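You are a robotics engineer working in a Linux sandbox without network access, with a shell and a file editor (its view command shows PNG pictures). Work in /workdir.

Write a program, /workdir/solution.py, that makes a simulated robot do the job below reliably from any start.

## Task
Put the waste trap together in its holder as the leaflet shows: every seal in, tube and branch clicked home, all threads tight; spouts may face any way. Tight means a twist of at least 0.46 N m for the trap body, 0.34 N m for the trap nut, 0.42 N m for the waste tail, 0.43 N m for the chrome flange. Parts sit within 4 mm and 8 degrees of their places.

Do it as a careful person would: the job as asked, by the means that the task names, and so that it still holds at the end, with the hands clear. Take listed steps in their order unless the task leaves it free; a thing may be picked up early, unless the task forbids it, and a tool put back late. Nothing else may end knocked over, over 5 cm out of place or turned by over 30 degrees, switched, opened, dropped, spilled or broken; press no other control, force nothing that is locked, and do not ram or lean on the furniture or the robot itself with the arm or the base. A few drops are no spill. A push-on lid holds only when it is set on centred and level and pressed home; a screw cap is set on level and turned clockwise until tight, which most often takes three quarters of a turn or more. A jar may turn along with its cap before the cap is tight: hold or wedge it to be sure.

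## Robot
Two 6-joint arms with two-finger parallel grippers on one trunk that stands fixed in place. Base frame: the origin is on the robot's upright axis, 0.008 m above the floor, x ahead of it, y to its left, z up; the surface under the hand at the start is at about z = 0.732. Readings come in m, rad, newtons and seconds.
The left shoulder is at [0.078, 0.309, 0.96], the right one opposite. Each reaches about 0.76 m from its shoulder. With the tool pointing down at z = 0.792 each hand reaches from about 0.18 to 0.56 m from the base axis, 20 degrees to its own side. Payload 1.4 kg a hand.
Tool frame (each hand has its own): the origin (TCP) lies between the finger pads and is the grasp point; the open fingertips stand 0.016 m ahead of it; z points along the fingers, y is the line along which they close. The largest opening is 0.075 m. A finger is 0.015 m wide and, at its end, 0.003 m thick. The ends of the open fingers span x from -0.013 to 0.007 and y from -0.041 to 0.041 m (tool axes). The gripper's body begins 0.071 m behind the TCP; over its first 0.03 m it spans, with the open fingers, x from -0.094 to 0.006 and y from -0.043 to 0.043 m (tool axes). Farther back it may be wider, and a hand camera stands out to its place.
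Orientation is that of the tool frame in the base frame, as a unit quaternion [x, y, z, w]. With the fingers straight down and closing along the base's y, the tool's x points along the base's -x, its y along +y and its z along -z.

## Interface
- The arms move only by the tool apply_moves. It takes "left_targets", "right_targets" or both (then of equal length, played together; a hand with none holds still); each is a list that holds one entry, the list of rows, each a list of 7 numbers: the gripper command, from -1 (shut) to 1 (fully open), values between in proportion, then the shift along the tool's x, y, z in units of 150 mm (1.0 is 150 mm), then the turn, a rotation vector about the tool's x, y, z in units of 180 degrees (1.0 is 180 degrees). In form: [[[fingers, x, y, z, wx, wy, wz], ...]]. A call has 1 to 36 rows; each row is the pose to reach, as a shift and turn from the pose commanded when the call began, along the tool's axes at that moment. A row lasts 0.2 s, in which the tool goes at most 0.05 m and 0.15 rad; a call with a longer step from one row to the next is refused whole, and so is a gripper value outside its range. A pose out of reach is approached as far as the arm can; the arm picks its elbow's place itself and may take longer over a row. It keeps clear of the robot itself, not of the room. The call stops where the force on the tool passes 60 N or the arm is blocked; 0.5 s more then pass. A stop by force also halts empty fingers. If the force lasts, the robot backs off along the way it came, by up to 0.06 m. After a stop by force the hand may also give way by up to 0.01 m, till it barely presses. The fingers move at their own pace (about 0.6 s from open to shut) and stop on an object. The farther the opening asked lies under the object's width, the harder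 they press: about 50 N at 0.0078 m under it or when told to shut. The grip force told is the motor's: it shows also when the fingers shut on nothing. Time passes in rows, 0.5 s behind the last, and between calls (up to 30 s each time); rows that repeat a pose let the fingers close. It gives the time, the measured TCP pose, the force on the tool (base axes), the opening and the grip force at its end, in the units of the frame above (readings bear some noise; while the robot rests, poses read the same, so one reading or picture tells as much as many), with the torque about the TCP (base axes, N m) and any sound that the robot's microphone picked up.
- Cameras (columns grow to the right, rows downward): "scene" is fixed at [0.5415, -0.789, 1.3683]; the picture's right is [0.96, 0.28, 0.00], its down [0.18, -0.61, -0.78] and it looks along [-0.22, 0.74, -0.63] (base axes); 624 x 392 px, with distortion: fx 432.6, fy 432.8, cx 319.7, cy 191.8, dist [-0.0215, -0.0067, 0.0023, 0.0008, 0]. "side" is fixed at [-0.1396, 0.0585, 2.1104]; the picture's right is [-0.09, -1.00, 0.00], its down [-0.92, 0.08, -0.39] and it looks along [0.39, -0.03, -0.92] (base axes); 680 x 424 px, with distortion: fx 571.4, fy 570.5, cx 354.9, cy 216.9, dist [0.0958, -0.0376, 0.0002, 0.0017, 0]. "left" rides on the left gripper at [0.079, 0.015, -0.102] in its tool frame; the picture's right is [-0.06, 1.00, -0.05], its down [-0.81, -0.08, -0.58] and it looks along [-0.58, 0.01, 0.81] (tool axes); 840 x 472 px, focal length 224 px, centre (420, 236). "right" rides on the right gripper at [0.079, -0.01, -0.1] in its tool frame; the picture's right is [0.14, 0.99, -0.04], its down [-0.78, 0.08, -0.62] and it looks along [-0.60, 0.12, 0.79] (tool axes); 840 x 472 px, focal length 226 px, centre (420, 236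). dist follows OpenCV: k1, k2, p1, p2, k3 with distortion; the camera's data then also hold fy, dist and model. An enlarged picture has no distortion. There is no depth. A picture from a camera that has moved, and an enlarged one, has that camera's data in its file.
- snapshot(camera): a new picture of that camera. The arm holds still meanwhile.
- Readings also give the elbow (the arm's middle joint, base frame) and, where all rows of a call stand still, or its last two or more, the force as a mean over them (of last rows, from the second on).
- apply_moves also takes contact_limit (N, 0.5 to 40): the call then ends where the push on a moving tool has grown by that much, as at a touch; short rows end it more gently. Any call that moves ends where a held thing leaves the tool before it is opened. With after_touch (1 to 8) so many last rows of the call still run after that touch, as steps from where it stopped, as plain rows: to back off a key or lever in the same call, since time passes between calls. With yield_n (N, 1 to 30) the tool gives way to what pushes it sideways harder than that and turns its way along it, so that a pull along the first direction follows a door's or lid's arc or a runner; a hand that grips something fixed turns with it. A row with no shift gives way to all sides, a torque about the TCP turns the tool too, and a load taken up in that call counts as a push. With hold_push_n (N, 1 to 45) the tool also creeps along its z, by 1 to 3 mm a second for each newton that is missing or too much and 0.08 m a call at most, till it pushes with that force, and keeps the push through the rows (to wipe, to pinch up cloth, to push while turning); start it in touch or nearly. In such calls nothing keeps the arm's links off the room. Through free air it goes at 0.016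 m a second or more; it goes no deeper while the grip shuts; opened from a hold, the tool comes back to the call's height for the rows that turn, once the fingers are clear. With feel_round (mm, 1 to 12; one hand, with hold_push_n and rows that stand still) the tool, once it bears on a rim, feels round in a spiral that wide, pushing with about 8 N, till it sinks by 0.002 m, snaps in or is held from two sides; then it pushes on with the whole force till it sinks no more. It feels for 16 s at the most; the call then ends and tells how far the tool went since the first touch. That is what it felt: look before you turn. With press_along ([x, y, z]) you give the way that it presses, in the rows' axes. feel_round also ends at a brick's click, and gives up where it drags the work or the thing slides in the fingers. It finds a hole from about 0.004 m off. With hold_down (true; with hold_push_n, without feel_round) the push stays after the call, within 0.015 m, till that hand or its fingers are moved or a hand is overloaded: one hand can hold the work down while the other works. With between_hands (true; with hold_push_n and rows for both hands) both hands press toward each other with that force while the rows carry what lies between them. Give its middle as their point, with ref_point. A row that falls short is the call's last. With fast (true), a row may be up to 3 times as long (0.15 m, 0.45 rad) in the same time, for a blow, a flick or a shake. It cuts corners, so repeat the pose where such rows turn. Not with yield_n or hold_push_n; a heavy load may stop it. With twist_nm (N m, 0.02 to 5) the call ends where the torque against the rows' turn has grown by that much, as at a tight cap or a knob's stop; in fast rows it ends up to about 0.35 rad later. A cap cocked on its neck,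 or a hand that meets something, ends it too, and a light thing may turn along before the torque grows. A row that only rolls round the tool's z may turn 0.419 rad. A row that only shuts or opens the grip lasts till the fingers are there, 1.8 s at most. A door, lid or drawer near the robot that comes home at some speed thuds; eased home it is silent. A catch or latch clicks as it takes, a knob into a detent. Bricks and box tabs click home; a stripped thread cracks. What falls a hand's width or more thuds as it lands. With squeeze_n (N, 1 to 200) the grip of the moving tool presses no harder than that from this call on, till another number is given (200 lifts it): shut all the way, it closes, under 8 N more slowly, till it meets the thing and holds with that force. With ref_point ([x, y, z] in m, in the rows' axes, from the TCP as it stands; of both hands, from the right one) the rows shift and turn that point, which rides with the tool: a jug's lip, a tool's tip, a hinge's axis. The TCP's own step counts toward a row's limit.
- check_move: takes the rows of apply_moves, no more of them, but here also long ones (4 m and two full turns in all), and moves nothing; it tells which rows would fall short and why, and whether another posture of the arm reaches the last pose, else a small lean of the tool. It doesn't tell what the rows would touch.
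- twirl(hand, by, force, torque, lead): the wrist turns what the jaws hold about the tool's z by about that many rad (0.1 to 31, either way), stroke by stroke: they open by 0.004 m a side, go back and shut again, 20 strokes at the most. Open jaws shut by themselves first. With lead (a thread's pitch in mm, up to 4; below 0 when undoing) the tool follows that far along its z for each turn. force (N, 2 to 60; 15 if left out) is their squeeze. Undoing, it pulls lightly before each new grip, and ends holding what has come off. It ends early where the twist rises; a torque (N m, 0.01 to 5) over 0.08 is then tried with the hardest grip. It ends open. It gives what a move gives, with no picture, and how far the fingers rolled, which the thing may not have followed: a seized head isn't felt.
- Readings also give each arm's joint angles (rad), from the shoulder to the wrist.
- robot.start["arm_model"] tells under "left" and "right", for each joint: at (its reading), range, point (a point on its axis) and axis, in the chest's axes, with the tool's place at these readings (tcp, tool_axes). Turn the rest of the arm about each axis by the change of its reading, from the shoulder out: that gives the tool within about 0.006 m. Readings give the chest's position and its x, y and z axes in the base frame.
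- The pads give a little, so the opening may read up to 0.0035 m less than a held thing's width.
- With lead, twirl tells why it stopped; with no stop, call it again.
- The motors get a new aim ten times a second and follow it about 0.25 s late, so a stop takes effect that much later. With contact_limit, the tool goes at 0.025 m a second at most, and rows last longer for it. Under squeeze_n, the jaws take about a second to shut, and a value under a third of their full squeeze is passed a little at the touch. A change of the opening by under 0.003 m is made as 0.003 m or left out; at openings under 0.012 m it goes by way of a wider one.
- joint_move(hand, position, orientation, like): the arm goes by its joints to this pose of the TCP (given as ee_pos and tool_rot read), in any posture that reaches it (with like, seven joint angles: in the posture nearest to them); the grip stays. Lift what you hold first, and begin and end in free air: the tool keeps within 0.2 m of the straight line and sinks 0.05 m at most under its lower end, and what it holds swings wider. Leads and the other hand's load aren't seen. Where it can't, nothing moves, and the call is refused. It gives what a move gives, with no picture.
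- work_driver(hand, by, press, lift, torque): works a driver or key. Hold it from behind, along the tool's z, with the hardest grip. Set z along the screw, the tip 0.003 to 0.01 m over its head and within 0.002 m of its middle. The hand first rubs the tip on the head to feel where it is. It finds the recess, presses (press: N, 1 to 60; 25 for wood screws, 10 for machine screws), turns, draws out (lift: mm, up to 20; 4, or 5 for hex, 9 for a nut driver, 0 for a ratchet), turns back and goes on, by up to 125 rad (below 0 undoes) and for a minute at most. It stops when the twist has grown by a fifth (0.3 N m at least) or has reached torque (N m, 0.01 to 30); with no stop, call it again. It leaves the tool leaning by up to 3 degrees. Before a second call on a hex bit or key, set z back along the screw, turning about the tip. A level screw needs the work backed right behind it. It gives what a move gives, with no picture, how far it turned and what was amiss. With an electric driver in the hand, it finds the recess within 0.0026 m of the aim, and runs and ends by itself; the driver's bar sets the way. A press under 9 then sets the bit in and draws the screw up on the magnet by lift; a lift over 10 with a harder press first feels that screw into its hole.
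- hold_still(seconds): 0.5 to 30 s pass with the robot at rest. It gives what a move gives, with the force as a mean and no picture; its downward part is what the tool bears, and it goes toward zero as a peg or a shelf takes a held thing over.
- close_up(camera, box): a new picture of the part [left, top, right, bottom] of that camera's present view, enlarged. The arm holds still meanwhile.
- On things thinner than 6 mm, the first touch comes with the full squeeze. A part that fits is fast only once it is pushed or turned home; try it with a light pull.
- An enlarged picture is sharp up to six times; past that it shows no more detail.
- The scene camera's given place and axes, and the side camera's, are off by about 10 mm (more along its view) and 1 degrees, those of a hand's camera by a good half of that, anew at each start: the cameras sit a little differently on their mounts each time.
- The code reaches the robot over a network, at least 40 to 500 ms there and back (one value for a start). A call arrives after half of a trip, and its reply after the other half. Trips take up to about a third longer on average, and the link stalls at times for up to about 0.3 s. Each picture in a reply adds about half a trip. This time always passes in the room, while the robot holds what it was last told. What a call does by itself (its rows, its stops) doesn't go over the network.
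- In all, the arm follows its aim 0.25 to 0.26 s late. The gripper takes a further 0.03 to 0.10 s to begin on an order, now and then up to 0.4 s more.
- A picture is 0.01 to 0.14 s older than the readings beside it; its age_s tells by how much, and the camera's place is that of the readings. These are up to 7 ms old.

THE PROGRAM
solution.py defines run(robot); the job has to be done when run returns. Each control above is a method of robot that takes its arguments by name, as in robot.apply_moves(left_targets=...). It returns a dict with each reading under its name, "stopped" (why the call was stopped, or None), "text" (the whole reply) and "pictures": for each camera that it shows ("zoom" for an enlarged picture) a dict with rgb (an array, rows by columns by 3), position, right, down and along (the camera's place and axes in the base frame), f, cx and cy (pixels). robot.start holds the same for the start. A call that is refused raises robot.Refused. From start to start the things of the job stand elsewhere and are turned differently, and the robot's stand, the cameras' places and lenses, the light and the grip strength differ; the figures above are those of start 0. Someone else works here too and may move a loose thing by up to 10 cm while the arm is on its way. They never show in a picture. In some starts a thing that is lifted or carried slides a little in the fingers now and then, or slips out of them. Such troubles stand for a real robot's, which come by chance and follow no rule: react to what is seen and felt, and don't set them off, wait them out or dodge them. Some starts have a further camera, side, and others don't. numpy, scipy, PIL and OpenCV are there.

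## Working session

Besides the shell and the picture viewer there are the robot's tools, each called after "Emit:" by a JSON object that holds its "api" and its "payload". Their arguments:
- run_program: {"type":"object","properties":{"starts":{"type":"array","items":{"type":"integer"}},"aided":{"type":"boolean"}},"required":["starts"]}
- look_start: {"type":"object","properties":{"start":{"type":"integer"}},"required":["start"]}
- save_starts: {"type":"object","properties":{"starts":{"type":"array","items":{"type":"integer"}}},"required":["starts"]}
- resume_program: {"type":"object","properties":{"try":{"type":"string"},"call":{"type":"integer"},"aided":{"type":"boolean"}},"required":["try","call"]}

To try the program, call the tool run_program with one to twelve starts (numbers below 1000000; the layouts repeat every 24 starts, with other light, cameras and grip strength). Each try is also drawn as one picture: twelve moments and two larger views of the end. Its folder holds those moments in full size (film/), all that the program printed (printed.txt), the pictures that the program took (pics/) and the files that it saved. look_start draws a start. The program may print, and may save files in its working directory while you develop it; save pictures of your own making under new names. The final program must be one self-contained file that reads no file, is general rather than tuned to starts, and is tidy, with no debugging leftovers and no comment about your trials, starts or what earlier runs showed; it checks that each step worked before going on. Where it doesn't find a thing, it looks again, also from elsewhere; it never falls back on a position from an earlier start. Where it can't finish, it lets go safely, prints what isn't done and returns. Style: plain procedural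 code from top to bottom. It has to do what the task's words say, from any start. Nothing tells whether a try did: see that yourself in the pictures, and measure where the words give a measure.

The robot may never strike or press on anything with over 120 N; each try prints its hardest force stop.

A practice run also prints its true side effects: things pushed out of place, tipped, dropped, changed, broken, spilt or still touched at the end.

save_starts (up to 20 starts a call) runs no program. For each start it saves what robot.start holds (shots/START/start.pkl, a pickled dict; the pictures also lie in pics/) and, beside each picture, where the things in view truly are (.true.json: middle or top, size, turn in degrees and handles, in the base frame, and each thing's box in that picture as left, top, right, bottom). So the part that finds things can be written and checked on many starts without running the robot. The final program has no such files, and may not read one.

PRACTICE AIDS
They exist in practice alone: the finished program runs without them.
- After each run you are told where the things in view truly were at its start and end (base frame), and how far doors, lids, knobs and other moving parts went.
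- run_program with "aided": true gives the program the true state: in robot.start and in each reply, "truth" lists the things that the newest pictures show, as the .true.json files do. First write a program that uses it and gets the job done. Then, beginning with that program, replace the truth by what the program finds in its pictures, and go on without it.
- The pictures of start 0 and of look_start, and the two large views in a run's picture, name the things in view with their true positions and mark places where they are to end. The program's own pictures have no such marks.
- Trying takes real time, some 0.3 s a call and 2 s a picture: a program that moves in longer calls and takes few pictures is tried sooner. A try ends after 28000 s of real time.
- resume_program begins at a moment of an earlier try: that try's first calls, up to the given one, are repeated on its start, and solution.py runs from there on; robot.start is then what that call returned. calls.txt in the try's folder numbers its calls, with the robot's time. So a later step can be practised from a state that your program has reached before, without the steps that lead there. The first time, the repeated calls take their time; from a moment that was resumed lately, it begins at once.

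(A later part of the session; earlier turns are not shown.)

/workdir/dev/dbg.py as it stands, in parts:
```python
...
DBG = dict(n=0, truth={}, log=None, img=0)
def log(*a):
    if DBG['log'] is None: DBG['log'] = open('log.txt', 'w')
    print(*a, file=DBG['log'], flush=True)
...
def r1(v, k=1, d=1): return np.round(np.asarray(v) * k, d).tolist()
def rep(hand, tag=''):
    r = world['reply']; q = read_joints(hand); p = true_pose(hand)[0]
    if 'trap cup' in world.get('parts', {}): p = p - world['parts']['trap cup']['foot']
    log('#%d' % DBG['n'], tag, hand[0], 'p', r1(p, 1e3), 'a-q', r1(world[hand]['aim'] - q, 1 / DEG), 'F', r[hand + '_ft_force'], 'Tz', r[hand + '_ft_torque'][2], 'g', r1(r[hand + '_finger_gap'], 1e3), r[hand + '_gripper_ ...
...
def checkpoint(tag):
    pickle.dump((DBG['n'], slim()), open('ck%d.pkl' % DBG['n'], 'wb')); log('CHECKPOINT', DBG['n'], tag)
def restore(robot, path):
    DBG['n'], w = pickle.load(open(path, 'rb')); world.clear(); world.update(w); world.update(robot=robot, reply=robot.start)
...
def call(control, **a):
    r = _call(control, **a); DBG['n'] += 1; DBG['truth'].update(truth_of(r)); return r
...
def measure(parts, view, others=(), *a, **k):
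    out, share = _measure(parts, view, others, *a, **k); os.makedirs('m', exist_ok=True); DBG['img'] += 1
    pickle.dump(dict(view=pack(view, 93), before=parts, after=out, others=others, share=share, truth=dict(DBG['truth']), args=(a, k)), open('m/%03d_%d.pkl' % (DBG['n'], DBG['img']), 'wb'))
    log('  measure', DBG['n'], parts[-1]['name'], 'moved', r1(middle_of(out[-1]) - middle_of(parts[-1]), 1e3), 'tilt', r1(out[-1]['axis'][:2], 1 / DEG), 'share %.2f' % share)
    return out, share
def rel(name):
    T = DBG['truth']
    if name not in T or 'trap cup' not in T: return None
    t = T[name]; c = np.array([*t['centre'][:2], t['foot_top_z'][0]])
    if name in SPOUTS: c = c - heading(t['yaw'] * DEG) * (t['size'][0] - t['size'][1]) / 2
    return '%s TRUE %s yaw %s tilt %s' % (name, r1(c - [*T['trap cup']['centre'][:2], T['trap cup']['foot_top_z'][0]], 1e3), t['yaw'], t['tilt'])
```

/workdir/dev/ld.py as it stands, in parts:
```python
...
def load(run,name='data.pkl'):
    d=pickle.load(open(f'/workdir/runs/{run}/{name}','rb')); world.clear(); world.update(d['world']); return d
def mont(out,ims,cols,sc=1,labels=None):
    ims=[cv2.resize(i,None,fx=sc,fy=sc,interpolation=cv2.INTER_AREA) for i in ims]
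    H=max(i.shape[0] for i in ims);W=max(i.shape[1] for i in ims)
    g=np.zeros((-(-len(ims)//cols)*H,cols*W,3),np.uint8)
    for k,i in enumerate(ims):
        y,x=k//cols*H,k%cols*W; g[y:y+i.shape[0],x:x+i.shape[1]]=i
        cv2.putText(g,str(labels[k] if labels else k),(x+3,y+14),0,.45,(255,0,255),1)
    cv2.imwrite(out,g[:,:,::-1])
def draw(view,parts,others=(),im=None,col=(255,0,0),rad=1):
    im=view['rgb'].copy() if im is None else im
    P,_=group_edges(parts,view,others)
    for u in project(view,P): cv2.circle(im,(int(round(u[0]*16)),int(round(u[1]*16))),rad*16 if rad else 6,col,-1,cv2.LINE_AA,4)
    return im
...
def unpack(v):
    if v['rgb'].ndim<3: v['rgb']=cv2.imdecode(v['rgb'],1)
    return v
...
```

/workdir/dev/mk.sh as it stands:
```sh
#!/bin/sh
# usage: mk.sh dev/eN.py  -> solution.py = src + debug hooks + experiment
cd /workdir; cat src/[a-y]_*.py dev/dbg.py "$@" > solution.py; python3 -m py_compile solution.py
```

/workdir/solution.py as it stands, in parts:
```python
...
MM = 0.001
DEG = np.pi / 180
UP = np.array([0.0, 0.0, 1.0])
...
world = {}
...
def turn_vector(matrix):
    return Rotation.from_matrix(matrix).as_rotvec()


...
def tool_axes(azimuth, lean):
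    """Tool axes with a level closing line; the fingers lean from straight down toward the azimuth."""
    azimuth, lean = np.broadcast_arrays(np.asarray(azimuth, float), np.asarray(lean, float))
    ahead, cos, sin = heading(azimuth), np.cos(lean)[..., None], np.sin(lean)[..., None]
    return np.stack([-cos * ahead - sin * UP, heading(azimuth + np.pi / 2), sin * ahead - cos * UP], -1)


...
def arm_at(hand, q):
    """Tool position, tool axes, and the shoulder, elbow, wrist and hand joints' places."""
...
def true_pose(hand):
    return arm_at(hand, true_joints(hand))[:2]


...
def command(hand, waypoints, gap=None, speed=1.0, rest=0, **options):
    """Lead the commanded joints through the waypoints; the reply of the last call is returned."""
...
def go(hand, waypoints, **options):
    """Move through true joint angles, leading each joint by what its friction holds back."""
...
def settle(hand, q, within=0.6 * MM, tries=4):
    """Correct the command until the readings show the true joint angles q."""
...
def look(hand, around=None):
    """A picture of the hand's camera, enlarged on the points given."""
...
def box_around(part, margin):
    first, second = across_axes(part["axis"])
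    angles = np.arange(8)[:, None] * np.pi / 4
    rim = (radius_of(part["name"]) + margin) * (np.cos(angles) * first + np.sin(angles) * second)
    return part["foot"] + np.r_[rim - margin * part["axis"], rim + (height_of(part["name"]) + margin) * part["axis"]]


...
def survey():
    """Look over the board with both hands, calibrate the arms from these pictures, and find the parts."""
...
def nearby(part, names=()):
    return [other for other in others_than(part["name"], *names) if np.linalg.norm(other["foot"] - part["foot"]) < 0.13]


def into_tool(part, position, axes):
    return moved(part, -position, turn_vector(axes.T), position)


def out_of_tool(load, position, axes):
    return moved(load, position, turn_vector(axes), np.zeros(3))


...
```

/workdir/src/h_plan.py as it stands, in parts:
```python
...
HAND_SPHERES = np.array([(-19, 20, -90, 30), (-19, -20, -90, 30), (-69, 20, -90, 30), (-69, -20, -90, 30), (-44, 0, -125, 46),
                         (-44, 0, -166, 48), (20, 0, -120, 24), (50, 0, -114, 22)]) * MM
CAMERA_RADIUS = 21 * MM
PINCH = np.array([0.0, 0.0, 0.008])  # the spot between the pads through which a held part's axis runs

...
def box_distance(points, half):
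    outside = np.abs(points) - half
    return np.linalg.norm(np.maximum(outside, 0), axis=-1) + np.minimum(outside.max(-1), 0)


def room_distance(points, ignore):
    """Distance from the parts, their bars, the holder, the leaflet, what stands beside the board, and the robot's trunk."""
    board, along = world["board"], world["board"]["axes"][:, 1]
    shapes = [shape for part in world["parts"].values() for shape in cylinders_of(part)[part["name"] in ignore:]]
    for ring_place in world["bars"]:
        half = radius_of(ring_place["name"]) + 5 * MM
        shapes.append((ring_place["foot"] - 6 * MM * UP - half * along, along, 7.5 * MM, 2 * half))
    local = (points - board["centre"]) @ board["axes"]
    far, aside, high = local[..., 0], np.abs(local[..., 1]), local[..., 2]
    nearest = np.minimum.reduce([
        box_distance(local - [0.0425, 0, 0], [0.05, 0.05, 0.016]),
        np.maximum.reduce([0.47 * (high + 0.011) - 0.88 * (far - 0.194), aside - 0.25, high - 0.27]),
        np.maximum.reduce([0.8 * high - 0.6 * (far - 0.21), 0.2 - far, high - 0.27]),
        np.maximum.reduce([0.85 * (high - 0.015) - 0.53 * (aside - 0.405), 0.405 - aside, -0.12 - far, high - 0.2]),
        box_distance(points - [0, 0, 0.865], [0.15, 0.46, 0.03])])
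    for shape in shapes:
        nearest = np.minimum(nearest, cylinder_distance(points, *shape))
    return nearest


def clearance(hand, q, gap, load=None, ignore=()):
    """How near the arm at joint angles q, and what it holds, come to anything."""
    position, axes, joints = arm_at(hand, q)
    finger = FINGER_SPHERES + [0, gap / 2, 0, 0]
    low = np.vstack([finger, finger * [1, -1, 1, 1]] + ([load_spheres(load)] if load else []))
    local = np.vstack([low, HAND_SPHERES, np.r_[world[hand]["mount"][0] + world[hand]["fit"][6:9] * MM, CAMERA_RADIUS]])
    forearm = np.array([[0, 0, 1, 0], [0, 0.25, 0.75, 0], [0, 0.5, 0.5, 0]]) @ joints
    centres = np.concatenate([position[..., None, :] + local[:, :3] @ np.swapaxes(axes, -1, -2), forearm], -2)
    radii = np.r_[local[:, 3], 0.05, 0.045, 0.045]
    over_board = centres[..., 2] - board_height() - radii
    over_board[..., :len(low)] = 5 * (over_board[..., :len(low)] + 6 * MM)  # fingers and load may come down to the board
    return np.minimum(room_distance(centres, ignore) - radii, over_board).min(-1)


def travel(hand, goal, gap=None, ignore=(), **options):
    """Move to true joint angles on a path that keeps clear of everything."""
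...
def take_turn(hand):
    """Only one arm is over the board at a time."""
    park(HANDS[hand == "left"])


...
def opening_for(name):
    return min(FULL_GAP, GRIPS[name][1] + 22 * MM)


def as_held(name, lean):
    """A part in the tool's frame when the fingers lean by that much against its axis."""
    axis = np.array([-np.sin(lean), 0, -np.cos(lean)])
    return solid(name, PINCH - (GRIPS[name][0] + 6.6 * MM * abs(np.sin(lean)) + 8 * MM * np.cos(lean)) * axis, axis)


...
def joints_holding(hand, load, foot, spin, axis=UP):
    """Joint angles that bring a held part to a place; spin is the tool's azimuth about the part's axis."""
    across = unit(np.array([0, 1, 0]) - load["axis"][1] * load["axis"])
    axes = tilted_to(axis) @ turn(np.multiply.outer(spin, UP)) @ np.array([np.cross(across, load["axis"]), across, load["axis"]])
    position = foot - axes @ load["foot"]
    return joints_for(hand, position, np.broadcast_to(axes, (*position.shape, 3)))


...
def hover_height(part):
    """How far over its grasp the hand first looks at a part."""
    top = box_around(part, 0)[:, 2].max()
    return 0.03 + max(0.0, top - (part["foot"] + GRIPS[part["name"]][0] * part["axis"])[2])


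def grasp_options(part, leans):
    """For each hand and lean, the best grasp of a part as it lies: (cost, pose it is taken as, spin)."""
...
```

```bash
cd /workdir
sed -i 's/box_distance(points - \[0, 0, 0.865\], \[0.15, 0.46, 0.03\])/box_distance(points - [0, 0, 0.82], [0.175, 0.47, 0.045])/' src/h_plan.py
cat > dev/e6.py <<'EOF'
def tpick(name, hand, lean, squeeze):
    part = world['parts'][name]; _, pose, spin = grasp_options(part, [lean])[hand, lean]; load = as_held(name, lean)
    take_turn(hand); travel(hand, joints_holding(hand, load, pose['foot'] + hover_height(pose) * UP, spin, pose['axis']), gap=opening_for(name), rest=2)
    v = look(hand, box_around(part, .012)); (part,), share = measure([part], v, nearby(part), .012, .012, 3 * DEG); world['parts'][name] = part
    at = lambda dz: joints_holding(hand, load, part['foot'] + dz * UP, spin)
    go(hand, [at(.02), at(.008), at(0)], speed=.5); rep(hand, 'down'); settle(hand, at(0), 1 * MM, 2); log('  err', r1(true_pose(hand)[0] - arm_at(hand, at(0))[0], 1e3))
    command(hand, [], gap=0, rest=1, squeeze_n=squeeze); rep(hand, 'shut')
    go(hand, [at(.01), at(.05)], speed=.5, rest=1); rep(hand, 'lifted'); world[hand]['load'] = load; del world['parts'][name]
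    inhand(hand)
def inhand(hand, extra=None):
    held = out_of_tool(world[hand]['load'], *true_pose(hand)); box = box_around(held, .01)
    v = look(hand, box if extra is None else np.r_[box, extra]); pose = arm_at(hand, v['q'])[:2]
    (held,), share = measure([out_of_tool(world[hand]['load'], *pose)], v, (), .006, .006, 5 * DEG); world[hand]['load'] = into_tool(held, *pose); log(rel(held['name']))
    return v
def run(robot):
    restore(robot, '/workdir/runs/009_start0/ck63.pkl')
    hand = 'right'; o, F, _ = arm_at(hand, world[hand]['aim'])
    for az, lean, x, z0 in ((90, 0, .12, .9), (0, 0, .2, .8), (0, 30, .24, .86), (0, 50, .26, .9), (0, 70, .26, .94)):
        zs = z0 - .002 * np.arange(35); R = tool_axes(az * DEG, lean * DEG)
        rows = [[1, *((np.array([x, 0., z]) - o) @ F / .15), *(turn_vector(F.T @ R) / np.pi)] for z in [z0 + .1, *zs]]
        t = call('check_move', right_targets=[rows])['text']; log(az, lean, z0, t[:45], t[t.find('('):][:90])
    hand = 'left'; tpick('black cup seal', hand, 15 * DEG, 2)
    for sq in (4, 8, 16, 200):
        command(hand, [], gap=0, rest=3, squeeze_n=sq); rep(hand, sq); inhand(hand)
EOF
dev/mk.sh dev/e6.py; cat > dev/sm.py <<'EOF'
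# show measurements: sm.py run cols scale [first last]
exec(open('/workdir/dev/ld.py').read())
run=sys.argv[1]; lo,hi=(int(sys.argv[4]),int(sys.argv[5])) if len(sys.argv)>5 else (0,9999); pick=set(map(int,sys.argv[4].split(','))) if len(sys.argv)==5 else None
ck=sorted(glob.glob(f'/workdir/runs/{run}/ck*.pkl'))+sorted(glob.glob('/workdir/runs/*_%s/ck*.pkl'%run.split('_')[1])); world.update(pickle.load(open(ck[0],'rb'))[1])
ims={};lab={}
for f in sorted(glob.glob(f'/workdir/runs/{run}/m/*.pkl'),key=lambda f:int(f.split('_')[-1][:-4])):
    n=int(os.path.basename(f).split('_')[0])
    if not lo<=n<=hi or (pick and n not in pick): continue
    d=pickle.load(open(f,'rb')); v=unpack(d['view'])
    ims[n]=draw(v,d['after'],d['others'],ims.get(n),col=(255,0,0) if n not in ims else (0,0,255)); lab[n]=lab.get(n,str(n))+' %.2f'%d['share']
mont('/workdir/dev/a.png',list(ims.values()),int(sys.argv[2]),float(sys.argv[3]),list(lab.values()))
EOF
```

```text
(no output)
```

Emit:
{"api": "resume_program", "payload": {"try": "009_start0", "call": 63, "aided": true}}

```text
start 0: the program ran to its end; ended at 153 s after 21 calls; force stops 0; side effects: none; picture: runs/010_start0/film.png
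truly, at the start (base frame, m): black cup seal middle [0.354, 0.116, 0.753], turned -95.0 degrees; red pipe seal middle [0.469, 0.196, 0.753], turned -106.0 degrees; yellow slip ring middle [0.292, -0.231, 0.753], turned -83.0 degrees; blue washer middle [0.368, -0.338, 0.753], turned 91.0 degrees; overflow collar middle [0.471, -0.38, 0.753], turned -71.0 degrees; orange sink seal middle [0.379, 0.215, 0.754], turned -108.0 degrees; basin stopper middle [0.462, 0.126, 0.757], turned 157.0 degrees; trap body middle [0.453, -0.124, 0.775], turned -47.0 degrees; dip tube middle [0.563, 0.231, 0.759], turned -1.0 degrees; trap nut middle [0.309, -0.168, 0.755], turned -14.0 degrees; hose branch middle [0.526, 0.086, 0.771], turned -9.0 degrees; waste tail middle [0.463, 0.345, 0.764], turned -130.0 degrees; chrome flange middle [0.352, -0.079, 0.757], turned 10.0 degrees; trap cup middle [0.459, -0.029, 0.769], turned -101.0 degrees; green work board middle [0.417, -0.021, 0.745], turned -101.0 degrees; numbered head middle [0.643, 0.528, 0.841], turned -101.0 degrees
truly, at the end (base frame, m): black cup seal middle [0.352, 0.118, 0.753], turned -99.0 degrees; red pipe seal middle [0.469, 0.196, 0.753], turned -106.0 degrees; yellow slip ring middle [0.292, -0.231, 0.753], turned -83.0 degrees; blue washer middle [0.368, -0.338, 0.753], turned 91.0 degrees; overflow collar middle [0.471, -0.38, 0.753], turned -71.0 degrees; orange sink seal middle [0.379, 0.215, 0.754], turned -108.0 degrees; basin stopper middle [0.462, 0.126, 0.757], turned 157.0 degrees; trap body middle [0.453, -0.124, 0.775], turned -47.0 degrees; dip tube middle [0.564, 0.232, 0.759], turned 51.0 degrees; trap nut middle [0.309, -0.168, 0.755], turned -14.0 degrees; hose branch middle [0.526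, 0.086, 0.771], turned -9.0 degrees; waste tail middle [0.463, 0.345, 0.764], turned -130.0 degrees; chrome flange middle [0.352, -0.079, 0.757], turned 10.0 degrees; green work board middle [0.417, -0.021, 0.745], turned -101.0 degrees; trap cup middle [0.459, -0.029, 0.769], turned -101.0 degrees; leaflet middle [0.711, -0.079, 0.865], turned -100.0 degrees
```

```bash
cd /workdir; R=$(ls runs | tail -1); echo $R; cat runs/$R/log.txt; python3 dev/sm.py $R 3 0.6
```

```text
010_start0
90 0 0.9 right hand would fall short: row 17, 18, 19,  (row 17: the arm would meet the robot's body; short by 0.005 m and 0.0 rad; no clear postu
0 0 0.8 right hand would fall short: row 27, 28, 29,  (row 27: the arm would meet the robot's body; short by 0.004 m and 0.0 rad; no clear postu
0 30 0.86 right hand would fall short: row 28, 29, 30,  (row 28: the arm would meet the robot's body; short by 0.005 m and 0.0 rad; no clear postu
0 50 0.9 right hand would fall short: row 24, 25, 26,  (row 24: the arm would meet the robot's body; short by 0.004 m and 0.0 rad; no clear postu
0 70 0.94 right hand would fall short: row 17, 18, 19,  (row 17: the arm would meet the robot's body; short by 0.003 m and 0.0 rad; no clear postu
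  measure 71 black cup seal moved [-0.1, -3.1, -1.8] tilt [0.7, 0.6] share 0.86
#72 down l p [-105.1, 146.0, 19.8] a-q [-0.3, 0.5, 0.8, -0.7, -0.0, -0.1] F [0.2, 0.4, 0.2] Tz 0.0 g 75.1 0.0  
  err [-0.1, 0.7, -0.5]
#74 shut l p [-107.2, 144.5, 19.3] a-q [-0.2, -0.3, 0.6, -0.7, -0.0, 0.1] F [-0.3, 0.8, 0.8] Tz -0.01 g 58.3 4.6  
#75 lifted l p [-104.7, 143.8, 68.1] a-q [0.0, 0.0, 0.0, 0.0, 0.0, 0.0] F [0.0, 0.5, -0.9] Tz 0.0 g 42.4 0.1  stopped in row 4 (left hand): the held thing left the tool; the commanded pose is now the 
  measure 76 black cup seal moved [3.0, -8.4, 1.5] tilt [-1.0, -0.4] share 0.12
black cup seal TRUE [-107.0, 147.0, 8.0] yaw -99.0 tilt 0
#77 4 l p [-104.8, 143.9, 68.1] a-q [-0.0, -0.1, 0.1, -0.2, -0.0, -0.0] F [-0.2, -0.1, -0.4] Tz -0.01 g 21.6 0.1  
  measure 78 black cup seal moved [1.6, 1.2, -5.0] tilt [-1.3, -1.5] share 0.10
black cup seal TRUE [-107.0, 147.0, 8.0] yaw -99.0 tilt 0
#79 8 l p [-104.6, 144.3, 68.0] a-q [-0.1, -0.1, 0.1, -0.1, -0.0, 0.1] F [0.2, 0.6, -0.2] Tz 0.03 g 0.0 38.3  
  measure 80 black cup seal moved [-5.7, -6.1, 0.6] tilt [-1.0, -1.9] share 0.11
black cup seal TRUE [-107.0, 147.0, 8.0] yaw -99.0 tilt 0
#81 16 l p [-104.6, 144.3, 68.0] a-q [-0.1, -0.1, 0.1, -0.1, -0.0, 0.1] F [0.2, -0.2, 0.2] Tz 0.05 g 0.0 38.7  
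  measure 82 black cup seal moved [0.2, 1.0, 0.4] tilt [0.0, -2.5] share 0.11
black cup seal TRUE [-107.0, 147.0, 8.0] yaw -99.0 tilt 0
#83 200 l p [-104.6, 144.3, 68.0] a-q [-0.1, -0.1, 0.1, -0.1, -0.0, 0.1] F [-0.7, 0.1, 0.0] Tz 0.03 g 0.0 38.1  
  measure 84 black cup seal moved [1.2, -4.0, 5.5] tilt [-0.9, -3.1] share 0.10
black cup seal TRUE [-107.0, 147.0, 8.0] yaw -99.0 tilt 0
```

View /workdir/dev/a.png

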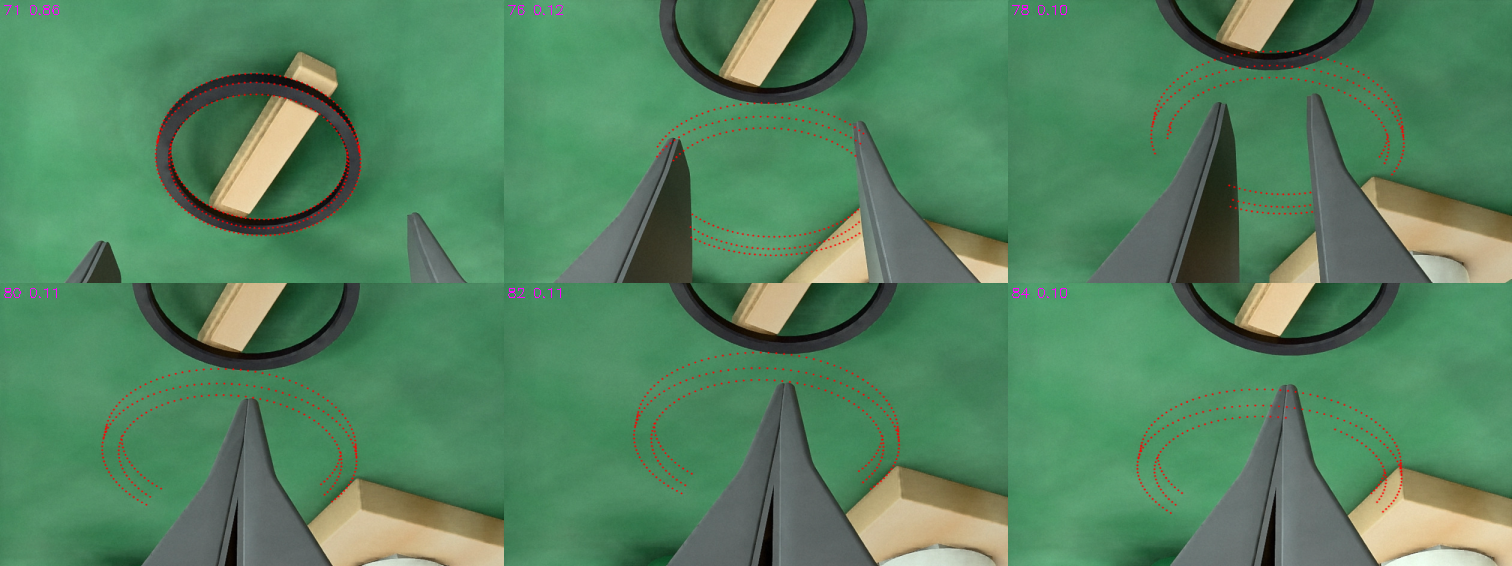

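```bash
cd /workdir; python3 - <<'EOF'
s=open('src/h_plan.py').read()
s=s.replace("CAMERA_RADIUS = 21 * MM\n","")
s=s.replace('''    local = np.vstack([low, HAND_SPHERES, np.r_[world[hand]["mount"][0] + world[hand]["fit"][6:9] * MM, CAMERA_RADIUS]])''','''    lens, frame = world[hand]["mount"]
    camera = [np.r_[lens + world[hand]["fit"][6:9] * MM - behind * frame[:, 2], 18 * MM] for behind in (7 * MM, 26 * MM)]
    local = np.vstack([low, HAND_SPHERES, *camera])''')
s=s.replace("box_distance(points - [0, 0, 0.82], [0.175, 0.47, 0.045])","box_distance(points - [0, 0, 0.82], [0.172, 0.47, 0.043])")
open('src/h_plan.py','w').write(s)
s=open('dev/e6.py').read()
i=s.index('def run')
open('dev/x.py','w').write(s[:i].replace("rep(hand, 'shut')","rep(hand, 'shut'); world[hand]['load'] = load; inhand(hand)").replace("; world[hand]['load'] = load; del","; del"))
open('dev/e6.py','w').write('''def run(robot):
    restore(robot, '/workdir/runs/009_start0/ck63.pkl')
    hand = 'left'; tpick('black cup seal', hand, 15 * DEG, 6)
    for sq in (10, 20, 200):
        command(hand, [], gap=0, rest=3, squeeze_n=sq); rep(hand, sq); inhand(hand)
''')
EOF
dev/mk.sh dev/x.py dev/e6.py
```

```text
(no output)
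```

Emit:
{"api": "resume_program", "payload": {"try": "009_start0", "call": 63, "aided": true}}

```text
start 0: the program ran to its end; ended at 152 s after 16 calls; force stops 0; side effects: none; picture: runs/011_start0/film.png
truly, at the start (base frame, m): black cup seal middle [0.354, 0.116, 0.753], turned -95.0 degrees; red pipe seal middle [0.469, 0.196, 0.753], turned -106.0 degrees; yellow slip ring middle [0.292, -0.231, 0.753], turned -83.0 degrees; blue washer middle [0.368, -0.338, 0.753], turned 91.0 degrees; overflow collar middle [0.471, -0.38, 0.753], turned -71.0 degrees; orange sink seal middle [0.379, 0.215, 0.754], turned -108.0 degrees; basin stopper middle [0.462, 0.126, 0.757], turned 157.0 degrees; trap body middle [0.453, -0.124, 0.775], turned -47.0 degrees; dip tube middle [0.563, 0.231, 0.759], turned -1.0 degrees; trap nut middle [0.309, -0.168, 0.755], turned -14.0 degrees; hose branch middle [0.526, 0.086, 0.771], turned -9.0 degrees; waste tail middle [0.463, 0.345, 0.764], turned -130.0 degrees; chrome flange middle [0.352, -0.079, 0.757], turned 10.0 degrees; trap cup middle [0.459, -0.029, 0.769], turned -101.0 degrees; green work board middle [0.417, -0.021, 0.745], turned -101.0 degrees; numbered head middle [0.643, 0.528, 0.841], turned -101.0 degrees
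truly, at the end (base frame, m): black cup seal middle [0.354, 0.116, 0.753], turned -101.0 degrees; red pipe seal middle [0.469, 0.196, 0.753], turned -106.0 degrees; yellow slip ring middle [0.292, -0.231, 0.753], turned -83.0 degrees; blue washer middle [0.368, -0.338, 0.753], turned 91.0 degrees; overflow collar middle [0.471, -0.38, 0.753], turned -71.0 degrees; orange sink seal middle [0.379, 0.215, 0.754], turned -108.0 degrees; basin stopper middle [0.462, 0.126, 0.757], turned 157.0 degrees; trap body middle [0.453, -0.124, 0.775], turned -47.0 degrees; dip tube middle [0.564, 0.232, 0.759], turned 51.0 degrees; trap nut middle [0.309, -0.168, 0.755], turned -14.0 degrees; hose branch middle [0.526, 0.086, 0.771], turned -9.0 degrees; waste tail middle [0.463, 0.345, 0.764], turned -130.0 degrees; chrome flange middle [0.352, -0.079, 0.757], turned 10.0 degrees; green work board middle [0.417, -0.021, 0.745], turned -101.0 degrees; trap cup middle [0.459, -0.029, 0.769], turned -101.0 degrees; leaflet middle [0.711, -0.079, 0.865], turned -100.0 degrees
```

```bash
cd /workdir; R=$(ls runs | tail -1); echo $R; cat runs/$R/log.txt; python3 dev/sm.py $R 3 0.6
```

```text
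011_start0
  measure 66 black cup seal moved [0.0, -3.0, -1.9] tilt [0.6, 0.6] share 0.85
#67 down l p [-104.6, 145.6, 19.1] a-q [-0.3, 0.4, 1.0, -0.7, 0.2, -0.3] F [-0.8, 0.6, 0.8] Tz -0.01 g 75.1 0.0  
  err [-0.2, 0.5, -0.4]
#70 shut l p [-106.6, 144.0, 19.9] a-q [-0.3, 0.4, -0.1, -0.0, -0.2, -0.5] F [-0.2, 1.4, -0.1] Tz -0.04 g 58.6 7.2  
  measure 71 black cup seal moved [-0.1, 0.3, 0.9] tilt [0.7, 0.6] share 0.84
black cup seal TRUE [-106.0, 146.0, 8.0] yaw -97.0 tilt 0
#72 lifted l p [-106.3, 145.1, 69.4] a-q [0.0, 0.0, 0.0, 0.0, 0.0, 0.0] F [-1.3, 0.4, -0.8] Tz 0.02 g 42.4 0.1  stopped in row 4 (left hand): the held thing left the tool; the commanded pose is now the 
  measure 73 black cup seal moved [3.0, -6.6, 2.0] tilt [0.1, 1.0] share 0.15
black cup seal TRUE [-105.0, 145.0, 8.0] yaw -101.0 tilt 0
#74 10 l p [-106.0, 145.7, 69.3] a-q [-0.2, -0.1, 0.1, -0.2, 0.1, -0.2] F [0.7, 0.3, 0.1] Tz -0.01 g 19.2 0.1  
  measure 75 black cup seal moved [-1.6, 4.7, -3.3] tilt [0.5, 0.1] share 0.09
black cup seal TRUE [-105.0, 145.0, 8.0] yaw -101.0 tilt 0
#76 20 l p [-106.1, 145.5, 69.4] a-q [-0.1, 0.0, -0.0, 0.0, 0.0, 0.0] F [1.0, 0.2, 0.2] Tz 0.0 g 0.0 38.8  
  measure 77 black cup seal moved [-1.8, -1.2, 4.5] tilt [1.2, -0.9] share 0.12
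black cup seal TRUE [-105.0, 145.0, 8.0] yaw -101.0 tilt 0
#78 200 l p [-106.1, 145.5, 69.4] a-q [-0.1, 0.0, -0.0, 0.0, 0.0, 0.0] F [0.1, -0.1, -0.1] Tz 0.01 g 0.0 38.2  
  measure 79 black cup seal moved [-2.1, -1.8, -1.5] tilt [2.3, -1.0] share 0.12
black cup seal TRUE [-105.0, 145.0, 8.0] yaw -101.0 tilt 0
```

View /workdir/dev/a.png

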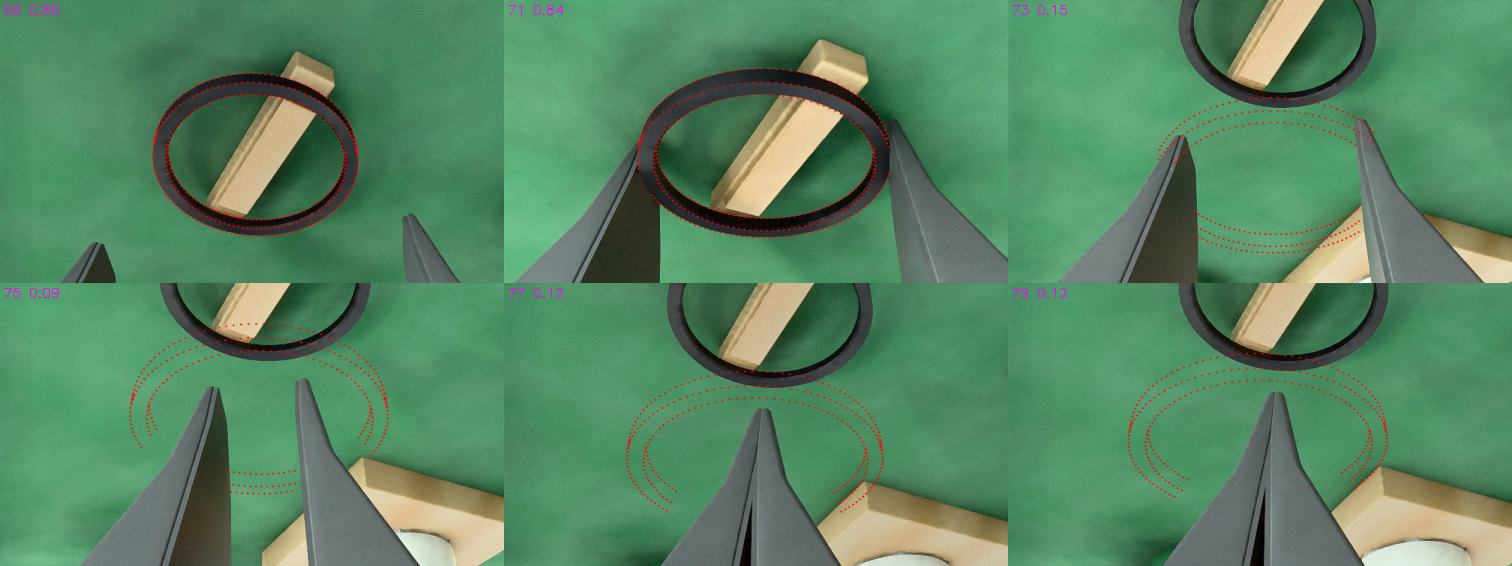

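```bash
cd /workdir; python3 - <<'EOF'
s=open('dev/x.py').read()
s=s.replace("    go(hand, [at(.01), at(.05)], speed=.5, rest=1); rep(hand, 'lifted')","    for dz in lifts: go(hand, [at(dz)], speed=.5); rep(hand, 'lift'); inhand(hand)\n    go(hand, [at(.05)], speed=.5, rest=1); rep(hand, 'lifted')").replace("lean, squeeze):","lean, squeeze, lifts=()):")
open('dev/x.py','w').write(s)
open('dev/e6.py','w').write('''def run(robot):
    restore(robot, '/workdir/runs/009_start0/ck63.pkl')
    hand = 'left'; tpick('black cup seal', hand, 15 * DEG, 20, (.003, .008, .015))
    for sq in (200, 6):
        command(hand, [], gap=0, rest=10, squeeze_n=sq); rep(hand, sq); inhand(hand)
''')
EOF
dev/mk.sh dev/x.py dev/e6.py
```

```text
(no output)
```

Emit:
{"api": "resume_program", "payload": {"try": "009_start0", "call": 63, "aided": true}}

```text
start 0: the program ran to its end; ended at 157 s after 20 calls; force stops 0; side effects: none; picture: runs/012_start0/film.png
truly, at the start (base frame, m): black cup seal middle [0.354, 0.116, 0.753], turned -95.0 degrees; red pipe seal middle [0.469, 0.196, 0.753], turned -106.0 degrees; yellow slip ring middle [0.292, -0.231, 0.753], turned -83.0 degrees; blue washer middle [0.368, -0.338, 0.753], turned 91.0 degrees; overflow collar middle [0.471, -0.38, 0.753], turned -71.0 degrees; orange sink seal middle [0.379, 0.215, 0.754], turned -108.0 degrees; basin stopper middle [0.462, 0.126, 0.757], turned 157.0 degrees; trap body middle [0.453, -0.124, 0.775], turned -47.0 degrees; dip tube middle [0.563, 0.231, 0.759], turned -1.0 degrees; trap nut middle [0.309, -0.168, 0.755], turned -14.0 degrees; hose branch middle [0.526, 0.086, 0.771], turned -9.0 degrees; waste tail middle [0.463, 0.345, 0.764], turned -130.0 degrees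; chrome flange middle [0.352, -0.079, 0.757], turned 10.0 degrees; trap cup middle [0.459, -0.029, 0.769], turned -101.0 degrees; green work board middle [0.417, -0.021, 0.745], turned -101.0 degrees; numbered head middle [0.643, 0.528, 0.841], turned -101.0 degrees
truly, at the end (base frame, m): black cup seal middle [0.335, 0.116, 0.751], turned -111.0 degrees; red pipe seal middle [0.469, 0.196, 0.753], turned -106.0 degrees; yellow slip ring middle [0.291, -0.231, 0.753], turned -83.0 degrees; blue washer middle [0.368, -0.338, 0.753], turned 91.0 degrees; overflow collar middle [0.471, -0.38, 0.753], turned -71.0 degrees; orange sink seal middle [0.379, 0.215, 0.754], turned -108.0 degrees; basin stopper middle [0.462, 0.126, 0.757], turned 157.0 degrees; trap body middle [0.453, -0.124, 0.775], turned -47.0 degrees; dip tube middle [0.564, 0.232, 0.759], turned 51.0 degrees; trap nut middle [0.309, -0.168, 0.755], turned -14.0 degrees; hose branch middle [0.526, 0.086, 0.771], turned -9.0 degrees; waste tail middle [0.463, 0.345, 0.764], turned -130.0 degrees; chrome flange middle [0.352, -0.079, 0.757], turned 10.0 degrees; green work board middle [0.417, -0.021, 0.745], turned -101.0 degrees; trap cup middle [0.459, -0.029, 0.769], turned -101.0 degrees; leaflet middle [0.711, -0.079, 0.865], turned -100.0 degrees
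```

```bash
cd /workdir; R=$(ls runs | tail -1); echo $R; cat runs/$R/log.txt; python3 dev/sm.py $R 4 0.45
```

```text
012_start0
  measure 66 black cup seal moved [-0.0, -3.1, -1.9] tilt [0.7, 0.5] share 0.85
#67 down l p [-105.3, 146.8, 19.0] a-q [-0.4, 0.5, 0.7, -0.7, 0.1, -0.4] F [-1.2, 0.9, 3.1] Tz 0.0 g 74.8 0.0  
  err [0.4, -1.0, -0.0]
#70 shut l p [-104.2, 141.0, 20.6] a-q [-0.3, -0.2, -0.1, -0.3, -0.1, -0.4] F [-1.1, 0.4, -0.2] Tz -0.02 g 58.1 19.3  
  measure 71 black cup seal moved [-1.4, 3.2, 0.0] tilt [0.7, 0.6] share 0.84
black cup seal TRUE [-105.0, 145.0, 8.0] yaw -95.0 tilt 0
#72 lift l p [-106.3, 145.1, 21.0] a-q [0.1, -1.0, 0.1, 0.2, 0.1, 0.2] F [0.9, -0.1, 0.3] Tz 0.02 g 58.1 19.6  
  measure 73 black cup seal moved [-0.0, 0.0, 0.0] tilt [1.3, -0.0] share 0.82
black cup seal TRUE [-108.0, 148.0, 8.0] yaw -95.0 tilt 1
#74 lift l p [-106.3, 145.5, 27.6] a-q [-0.2, -0.6, -0.3, 0.3, -0.0, -0.0] F [-1.0, 0.4, -0.6] Tz 0.01 g 54.0 13.9  
  measure 75 black cup seal moved [-0.3, -2.0, -7.1] tilt [0.7, 0.8] share 0.39
black cup seal TRUE [-109.0, 149.0, 6.0] yaw -100.0 tilt 5
#76 lift l p [-105.1, 144.4, 35.9] a-q [0.0, 0.0, 0.0, 0.0, 0.0, 0.0] F [-0.7, 0.4, -0.6] Tz 0.02 g 34.3 0.0  stopped in row 1 (left hand): the held thing left the tool; the commanded pose is now the 
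  measure 77 black cup seal moved [-3.5, -1.1, -9.8] tilt [-1.2, -0.6] share 0.16
black cup seal TRUE [-121.0, 147.0, -2.0] yaw -112.0 tilt 14
#78 lifted l p [-103.9, 143.3, 68.8] a-q [-0.1, -1.0, -0.3, 0.7, 0.2, -0.1] F [0.3, -0.6, -0.6] Tz 0.02 g 3.0 0.1  
  measure 79 black cup seal moved [-3.8, -6.1, -6.0] tilt [-2.3, 0.3] share 0.06
black cup seal TRUE [-124.0, 145.0, -2.0] yaw -111.0 tilt 13
#80 200 l p [-104.1, 143.1, 68.7] a-q [-0.1, -1.1, -0.2, 0.6, 0.2, -0.0] F [1.3, 0.6, 0.0] Tz 0.02 g 0.0 38.5  
  measure 81 black cup seal moved [-2.8, -2.7, 0.2] tilt [-2.7, 0.4] share 0.07
black cup seal TRUE [-124.0, 145.0, -2.0] yaw -111.0 tilt 13
#82 6 l p [-104.1, 143.1, 68.7] a-q [-0.1, -1.1, -0.2, 0.6, 0.2, -0.0] F [-0.1, 0.9, -0.1] Tz -0.01 g 0.0 38.5  
  measure 83 black cup seal moved [0.6, -0.2, -1.5] tilt [-3.3, -0.3] share 0.06
black cup seal TRUE [-124.0, 145.0, -2.0] yaw -111.0 tilt 13
```

View /workdir/dev/a.png

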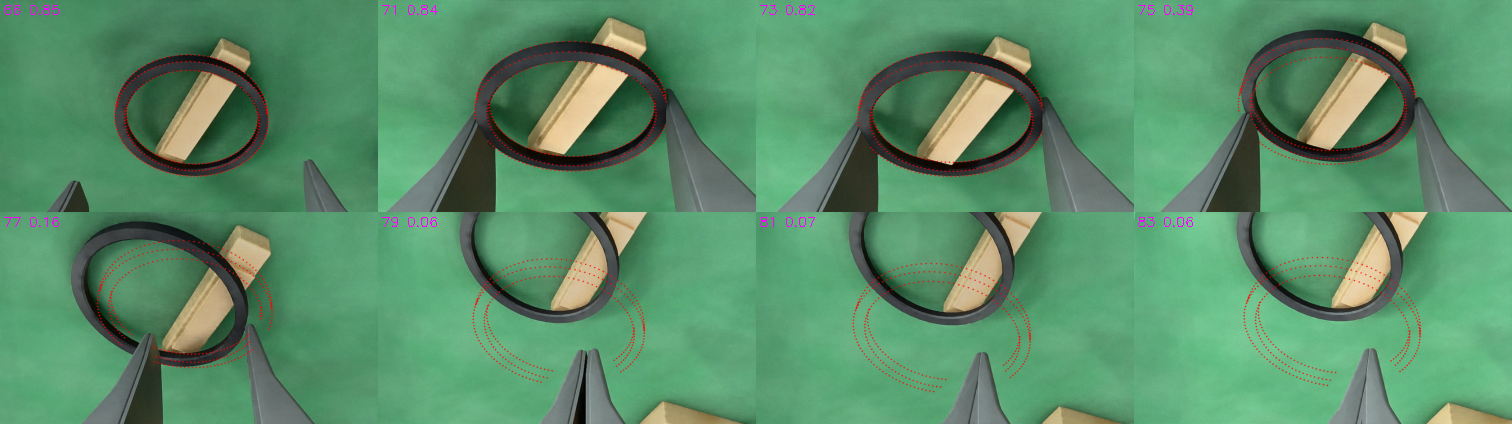

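```bash
cd /workdir; python3 - <<'EOF'
s=open('dev/x.py').read()
s=s.replace("    inhand(hand)\ndef inhand","    inhand(hand); return at, part\ndef inhand")
open('dev/x.py','w').write(s)
open('dev/e6.py','w').write('''def run(robot):
    restore(robot, '/workdir/runs/009_start0/ck63.pkl')
    hand = 'left'
    for name, lean, sq in (('waste tail', 20, 200), ('orange sink seal', 15, 15), ('red pipe seal', 35, 15), ('black cup seal', 15, 15)):
        at, part = tpick(name, hand, lean * DEG, sq)
        go(hand, [at(.02), at(.001)], speed=.5); command(hand, [], gap=opening_for(name), rest=1); go(hand, [at(.05)]); world[hand]['load'] = None; world['parts'][name] = part
''')
EOF
dev/mk.sh dev/x.py dev/e6.py
```

```text
(no output)
```

Emit:
{"api": "resume_program", "payload": {"try": "009_start0", "call": 63, "aided": true}}

```text
start 0: the program ran to its end; ended at 192 s after 48 calls; force stops 0; side effects: none; picture: runs/013_start0/film.png
truly, at the start (base frame, m): black cup seal middle [0.354, 0.116, 0.753], turned -95.0 degrees; red pipe seal middle [0.469, 0.196, 0.753], turned -106.0 degrees; yellow slip ring middle [0.292, -0.231, 0.753], turned -83.0 degrees; blue washer middle [0.368, -0.338, 0.753], turned 91.0 degrees; overflow collar middle [0.471, -0.38, 0.753], turned -71.0 degrees; orange sink seal middle [0.379, 0.215, 0.754], turned -108.0 degrees; basin stopper middle [0.462, 0.126, 0.757], turned 157.0 degrees; trap body middle [0.453, -0.124, 0.775], turned -47.0 degrees; dip tube middle [0.563, 0.231, 0.759], turned -1.0 degrees; trap nut middle [0.309, -0.168, 0.755], turned -14.0 degrees; hose branch middle [0.526, 0.086, 0.771], turned -9.0 degrees; waste tail middle [0.463, 0.345, 0.764], turned -130.0 degrees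; chrome flange middle [0.352, -0.079, 0.757], turned 10.0 degrees; trap cup middle [0.459, -0.029, 0.769], turned -101.0 degrees; green work board middle [0.417, -0.021, 0.745], turned -101.0 degrees; numbered head middle [0.643, 0.528, 0.841], turned -101.0 degrees
truly, at the end (base frame, m): black cup seal middle [0.362, 0.123, 0.753], turned -100.0 degrees; red pipe seal middle [0.46, 0.206, 0.753], turned -147.0 degrees; yellow slip ring middle [0.291, -0.232, 0.753], turned -82.0 degrees; blue washer middle [0.368, -0.339, 0.753], turned 91.0 degrees; overflow collar middle [0.47, -0.381, 0.753], turned -71.0 degrees; orange sink seal middle [0.379, 0.209, 0.755], turned -104.0 degrees; basin stopper middle [0.46, 0.125, 0.757], turned 157.0 degrees; trap body middle [0.452, -0.125, 0.775], turned -47.0 degrees; dip tube middle [0.561, 0.231, 0.759], turned 51.0 degrees; trap nut middle [0.308, -0.169, 0.755], turned -14.0 degrees; hose branch middle [0.524, 0.086, 0.771], turned -9.0 degrees; waste tail middle [0.457, 0.343, 0.764], turned -130.0 degrees; chrome flange middle [0.35, -0.08, 0.757], turned 10.0 degrees; green work board middle [0.416, -0.022, 0.745], turned -101.0 degrees; trap cup middle [0.458, -0.03, 0.769], turned -101.0 degrees; leaflet middle [0.711, -0.079, 0.865], turned -100.0 degrees
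```

```bash
cd /workdir; R=$(ls runs | tail -1); echo $R; cat runs/$R/log.txt; python3 dev/sm.py $R 3 0.5
```

```text
013_start0
  measure 66 waste tail moved [-2.6, 0.0, -1.2] tilt [0.2, -0.6] share 0.79
#67 down l p [0.5, 370.2, 38.7] a-q [0.2, 0.7, 0.3, -0.3, 0.1, 0.1] F [-1.3, 0.2, 0.7] Tz 0.01 g 61.0 0.0  
  err [1.0, 0.0, 0.3]
#70 shut l p [2.2, 372.0, 39.3] a-q [0.3, -0.4, -0.3, 0.1, -0.0, 0.2] F [-0.2, -0.6, 0.9] Tz -0.01 g 38.1 49.5  
  measure 71 waste tail moved [0.1, 0.3, 0.5] tilt [-0.3, -0.7] share 0.72
None
#72 lifted l p [-1.1, 371.3, 87.1] a-q [0.1, -0.6, -1.2, 0.6, -0.1, -0.1] F [0.0, 0.7, -0.6] Tz -0.01 g 38.1 49.6  
  measure 73 waste tail moved [0.1, 0.1, 0.1] tilt [-0.4, -0.8] share 0.69
None
  measure 78 orange sink seal moved [0.1, -1.2, 1.1] tilt [0.6, 0.3] share 0.79
#79 down l p [-81.9, 245.2, 19.9] a-q [-0.2, 0.6, 0.5, -0.6, -0.1, 0.0] F [0.6, -0.2, 0.8] Tz -0.01 g 75.1 0.0  
  err [-0.4, -0.1, -0.7]
#82 shut l p [-81.4, 242.7, 19.8] a-q [-0.1, -0.3, 0.1, -0.4, -0.0, -1.2] F [1.1, 0.5, 1.1] Tz -0.31 g 44.0 13.9  
  measure 83 orange sink seal moved [-2.7, -2.1, 0.3] tilt [-1.5, 1.0] share 0.34
orange sink seal TRUE [-82.0, 243.0, 8.0] yaw -113.0 tilt 0
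#84 lifted l p [-75.9, 242.5, 71.8] a-q [0.2, -1.0, 0.2, 0.4, -0.2, 0.1] F [0.4, 0.3, -0.2] Tz -0.04 g 35.1 4.4  
  measure 85 orange sink seal moved [-4.8, 2.2, -2.6] tilt [-3.5, 2.0] share 0.24
orange sink seal TRUE [-75.0, 241.0, 51.0] yaw -113.0 tilt 1
  measure 90 red pipe seal moved [-0.1, 0.9, -0.4] tilt [0.5, 0.5] share 0.82
#91 down l p [5.1, 228.7, 17.6] a-q [0.0, 0.6, 0.3, -0.5, -0.1, 0.1] F [0.8, 0.5, 0.4] Tz -0.01 g 62.9 0.1  
  err [-0.3, -0.4, -0.9]
#93 shut l p [5.8, 227.6, 18.5] a-q [-0.0, -0.4, 0.4, -0.8, 0.5, -0.5] F [-2.1, 0.6, 2.9] Tz -0.22 g 32.1 12.9  
  measure 94 red pipe seal moved [-2.3, -2.6, 4.9] tilt [0.4, 1.6] share 0.25
red pipe seal TRUE [4.0, 234.0, 7.0] yaw -149.0 tilt 5
#95 lifted l p [7.9, 227.4, 67.7] a-q [0.0, -1.1, -0.1, 0.4, 0.5, -0.3] F [-0.4, 0.6, 0.4] Tz -0.04 g 16.5 12.4  
  measure 96 red pipe seal moved [5.0, 1.5, 4.5] tilt [3.9, 2.0] share 0.50
red pipe seal TRUE [5.0, 234.0, 43.0] yaw -144.0 tilt 10
  measure 101 black cup seal moved [-1.5, -3.4, -1.6] tilt [0.6, 0.4] share 0.86
#102 down l p [-106.8, 146.4, 21.1] a-q [-0.5, 0.8, 0.8, -1.1, 0.4, -0.4] F [-0.4, -1.3, 1.3] Tz 0.0 g 74.5 0.1  
  err [-0.8, -0.4, -0.2]
#105 shut l p [-108.3, 143.3, 19.7] a-q [-0.4, 0.7, -0.2, -1.1, 0.5, -0.4] F [-1.5, 0.2, -0.4] Tz 0.0 g 58.3 13.8  
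  measure 106 black cup seal moved [-0.2, 0.5, 0.8] tilt [0.6, 0.5] share 0.82
black cup seal TRUE [-107.0, 146.0, 8.0] yaw -97.0 tilt 0
#107 lifted l p [-105.4, 142.9, 73.0] a-q [0.0, 0.0, 0.0, 0.0, 0.0, 0.0] F [2.2, -1.4, 0.4] Tz 0.0 g 41.0 0.0  stopped in row 4 (left hand): the held thing left the tool; the commanded pose is now the 
  measure 108 black cup seal moved [-0.4, -4.2, 4.0] tilt [0.8, 2.7] share 0.14
black cup seal TRUE [-107.0, 149.0, 8.0] yaw -108.0 tilt 0
```

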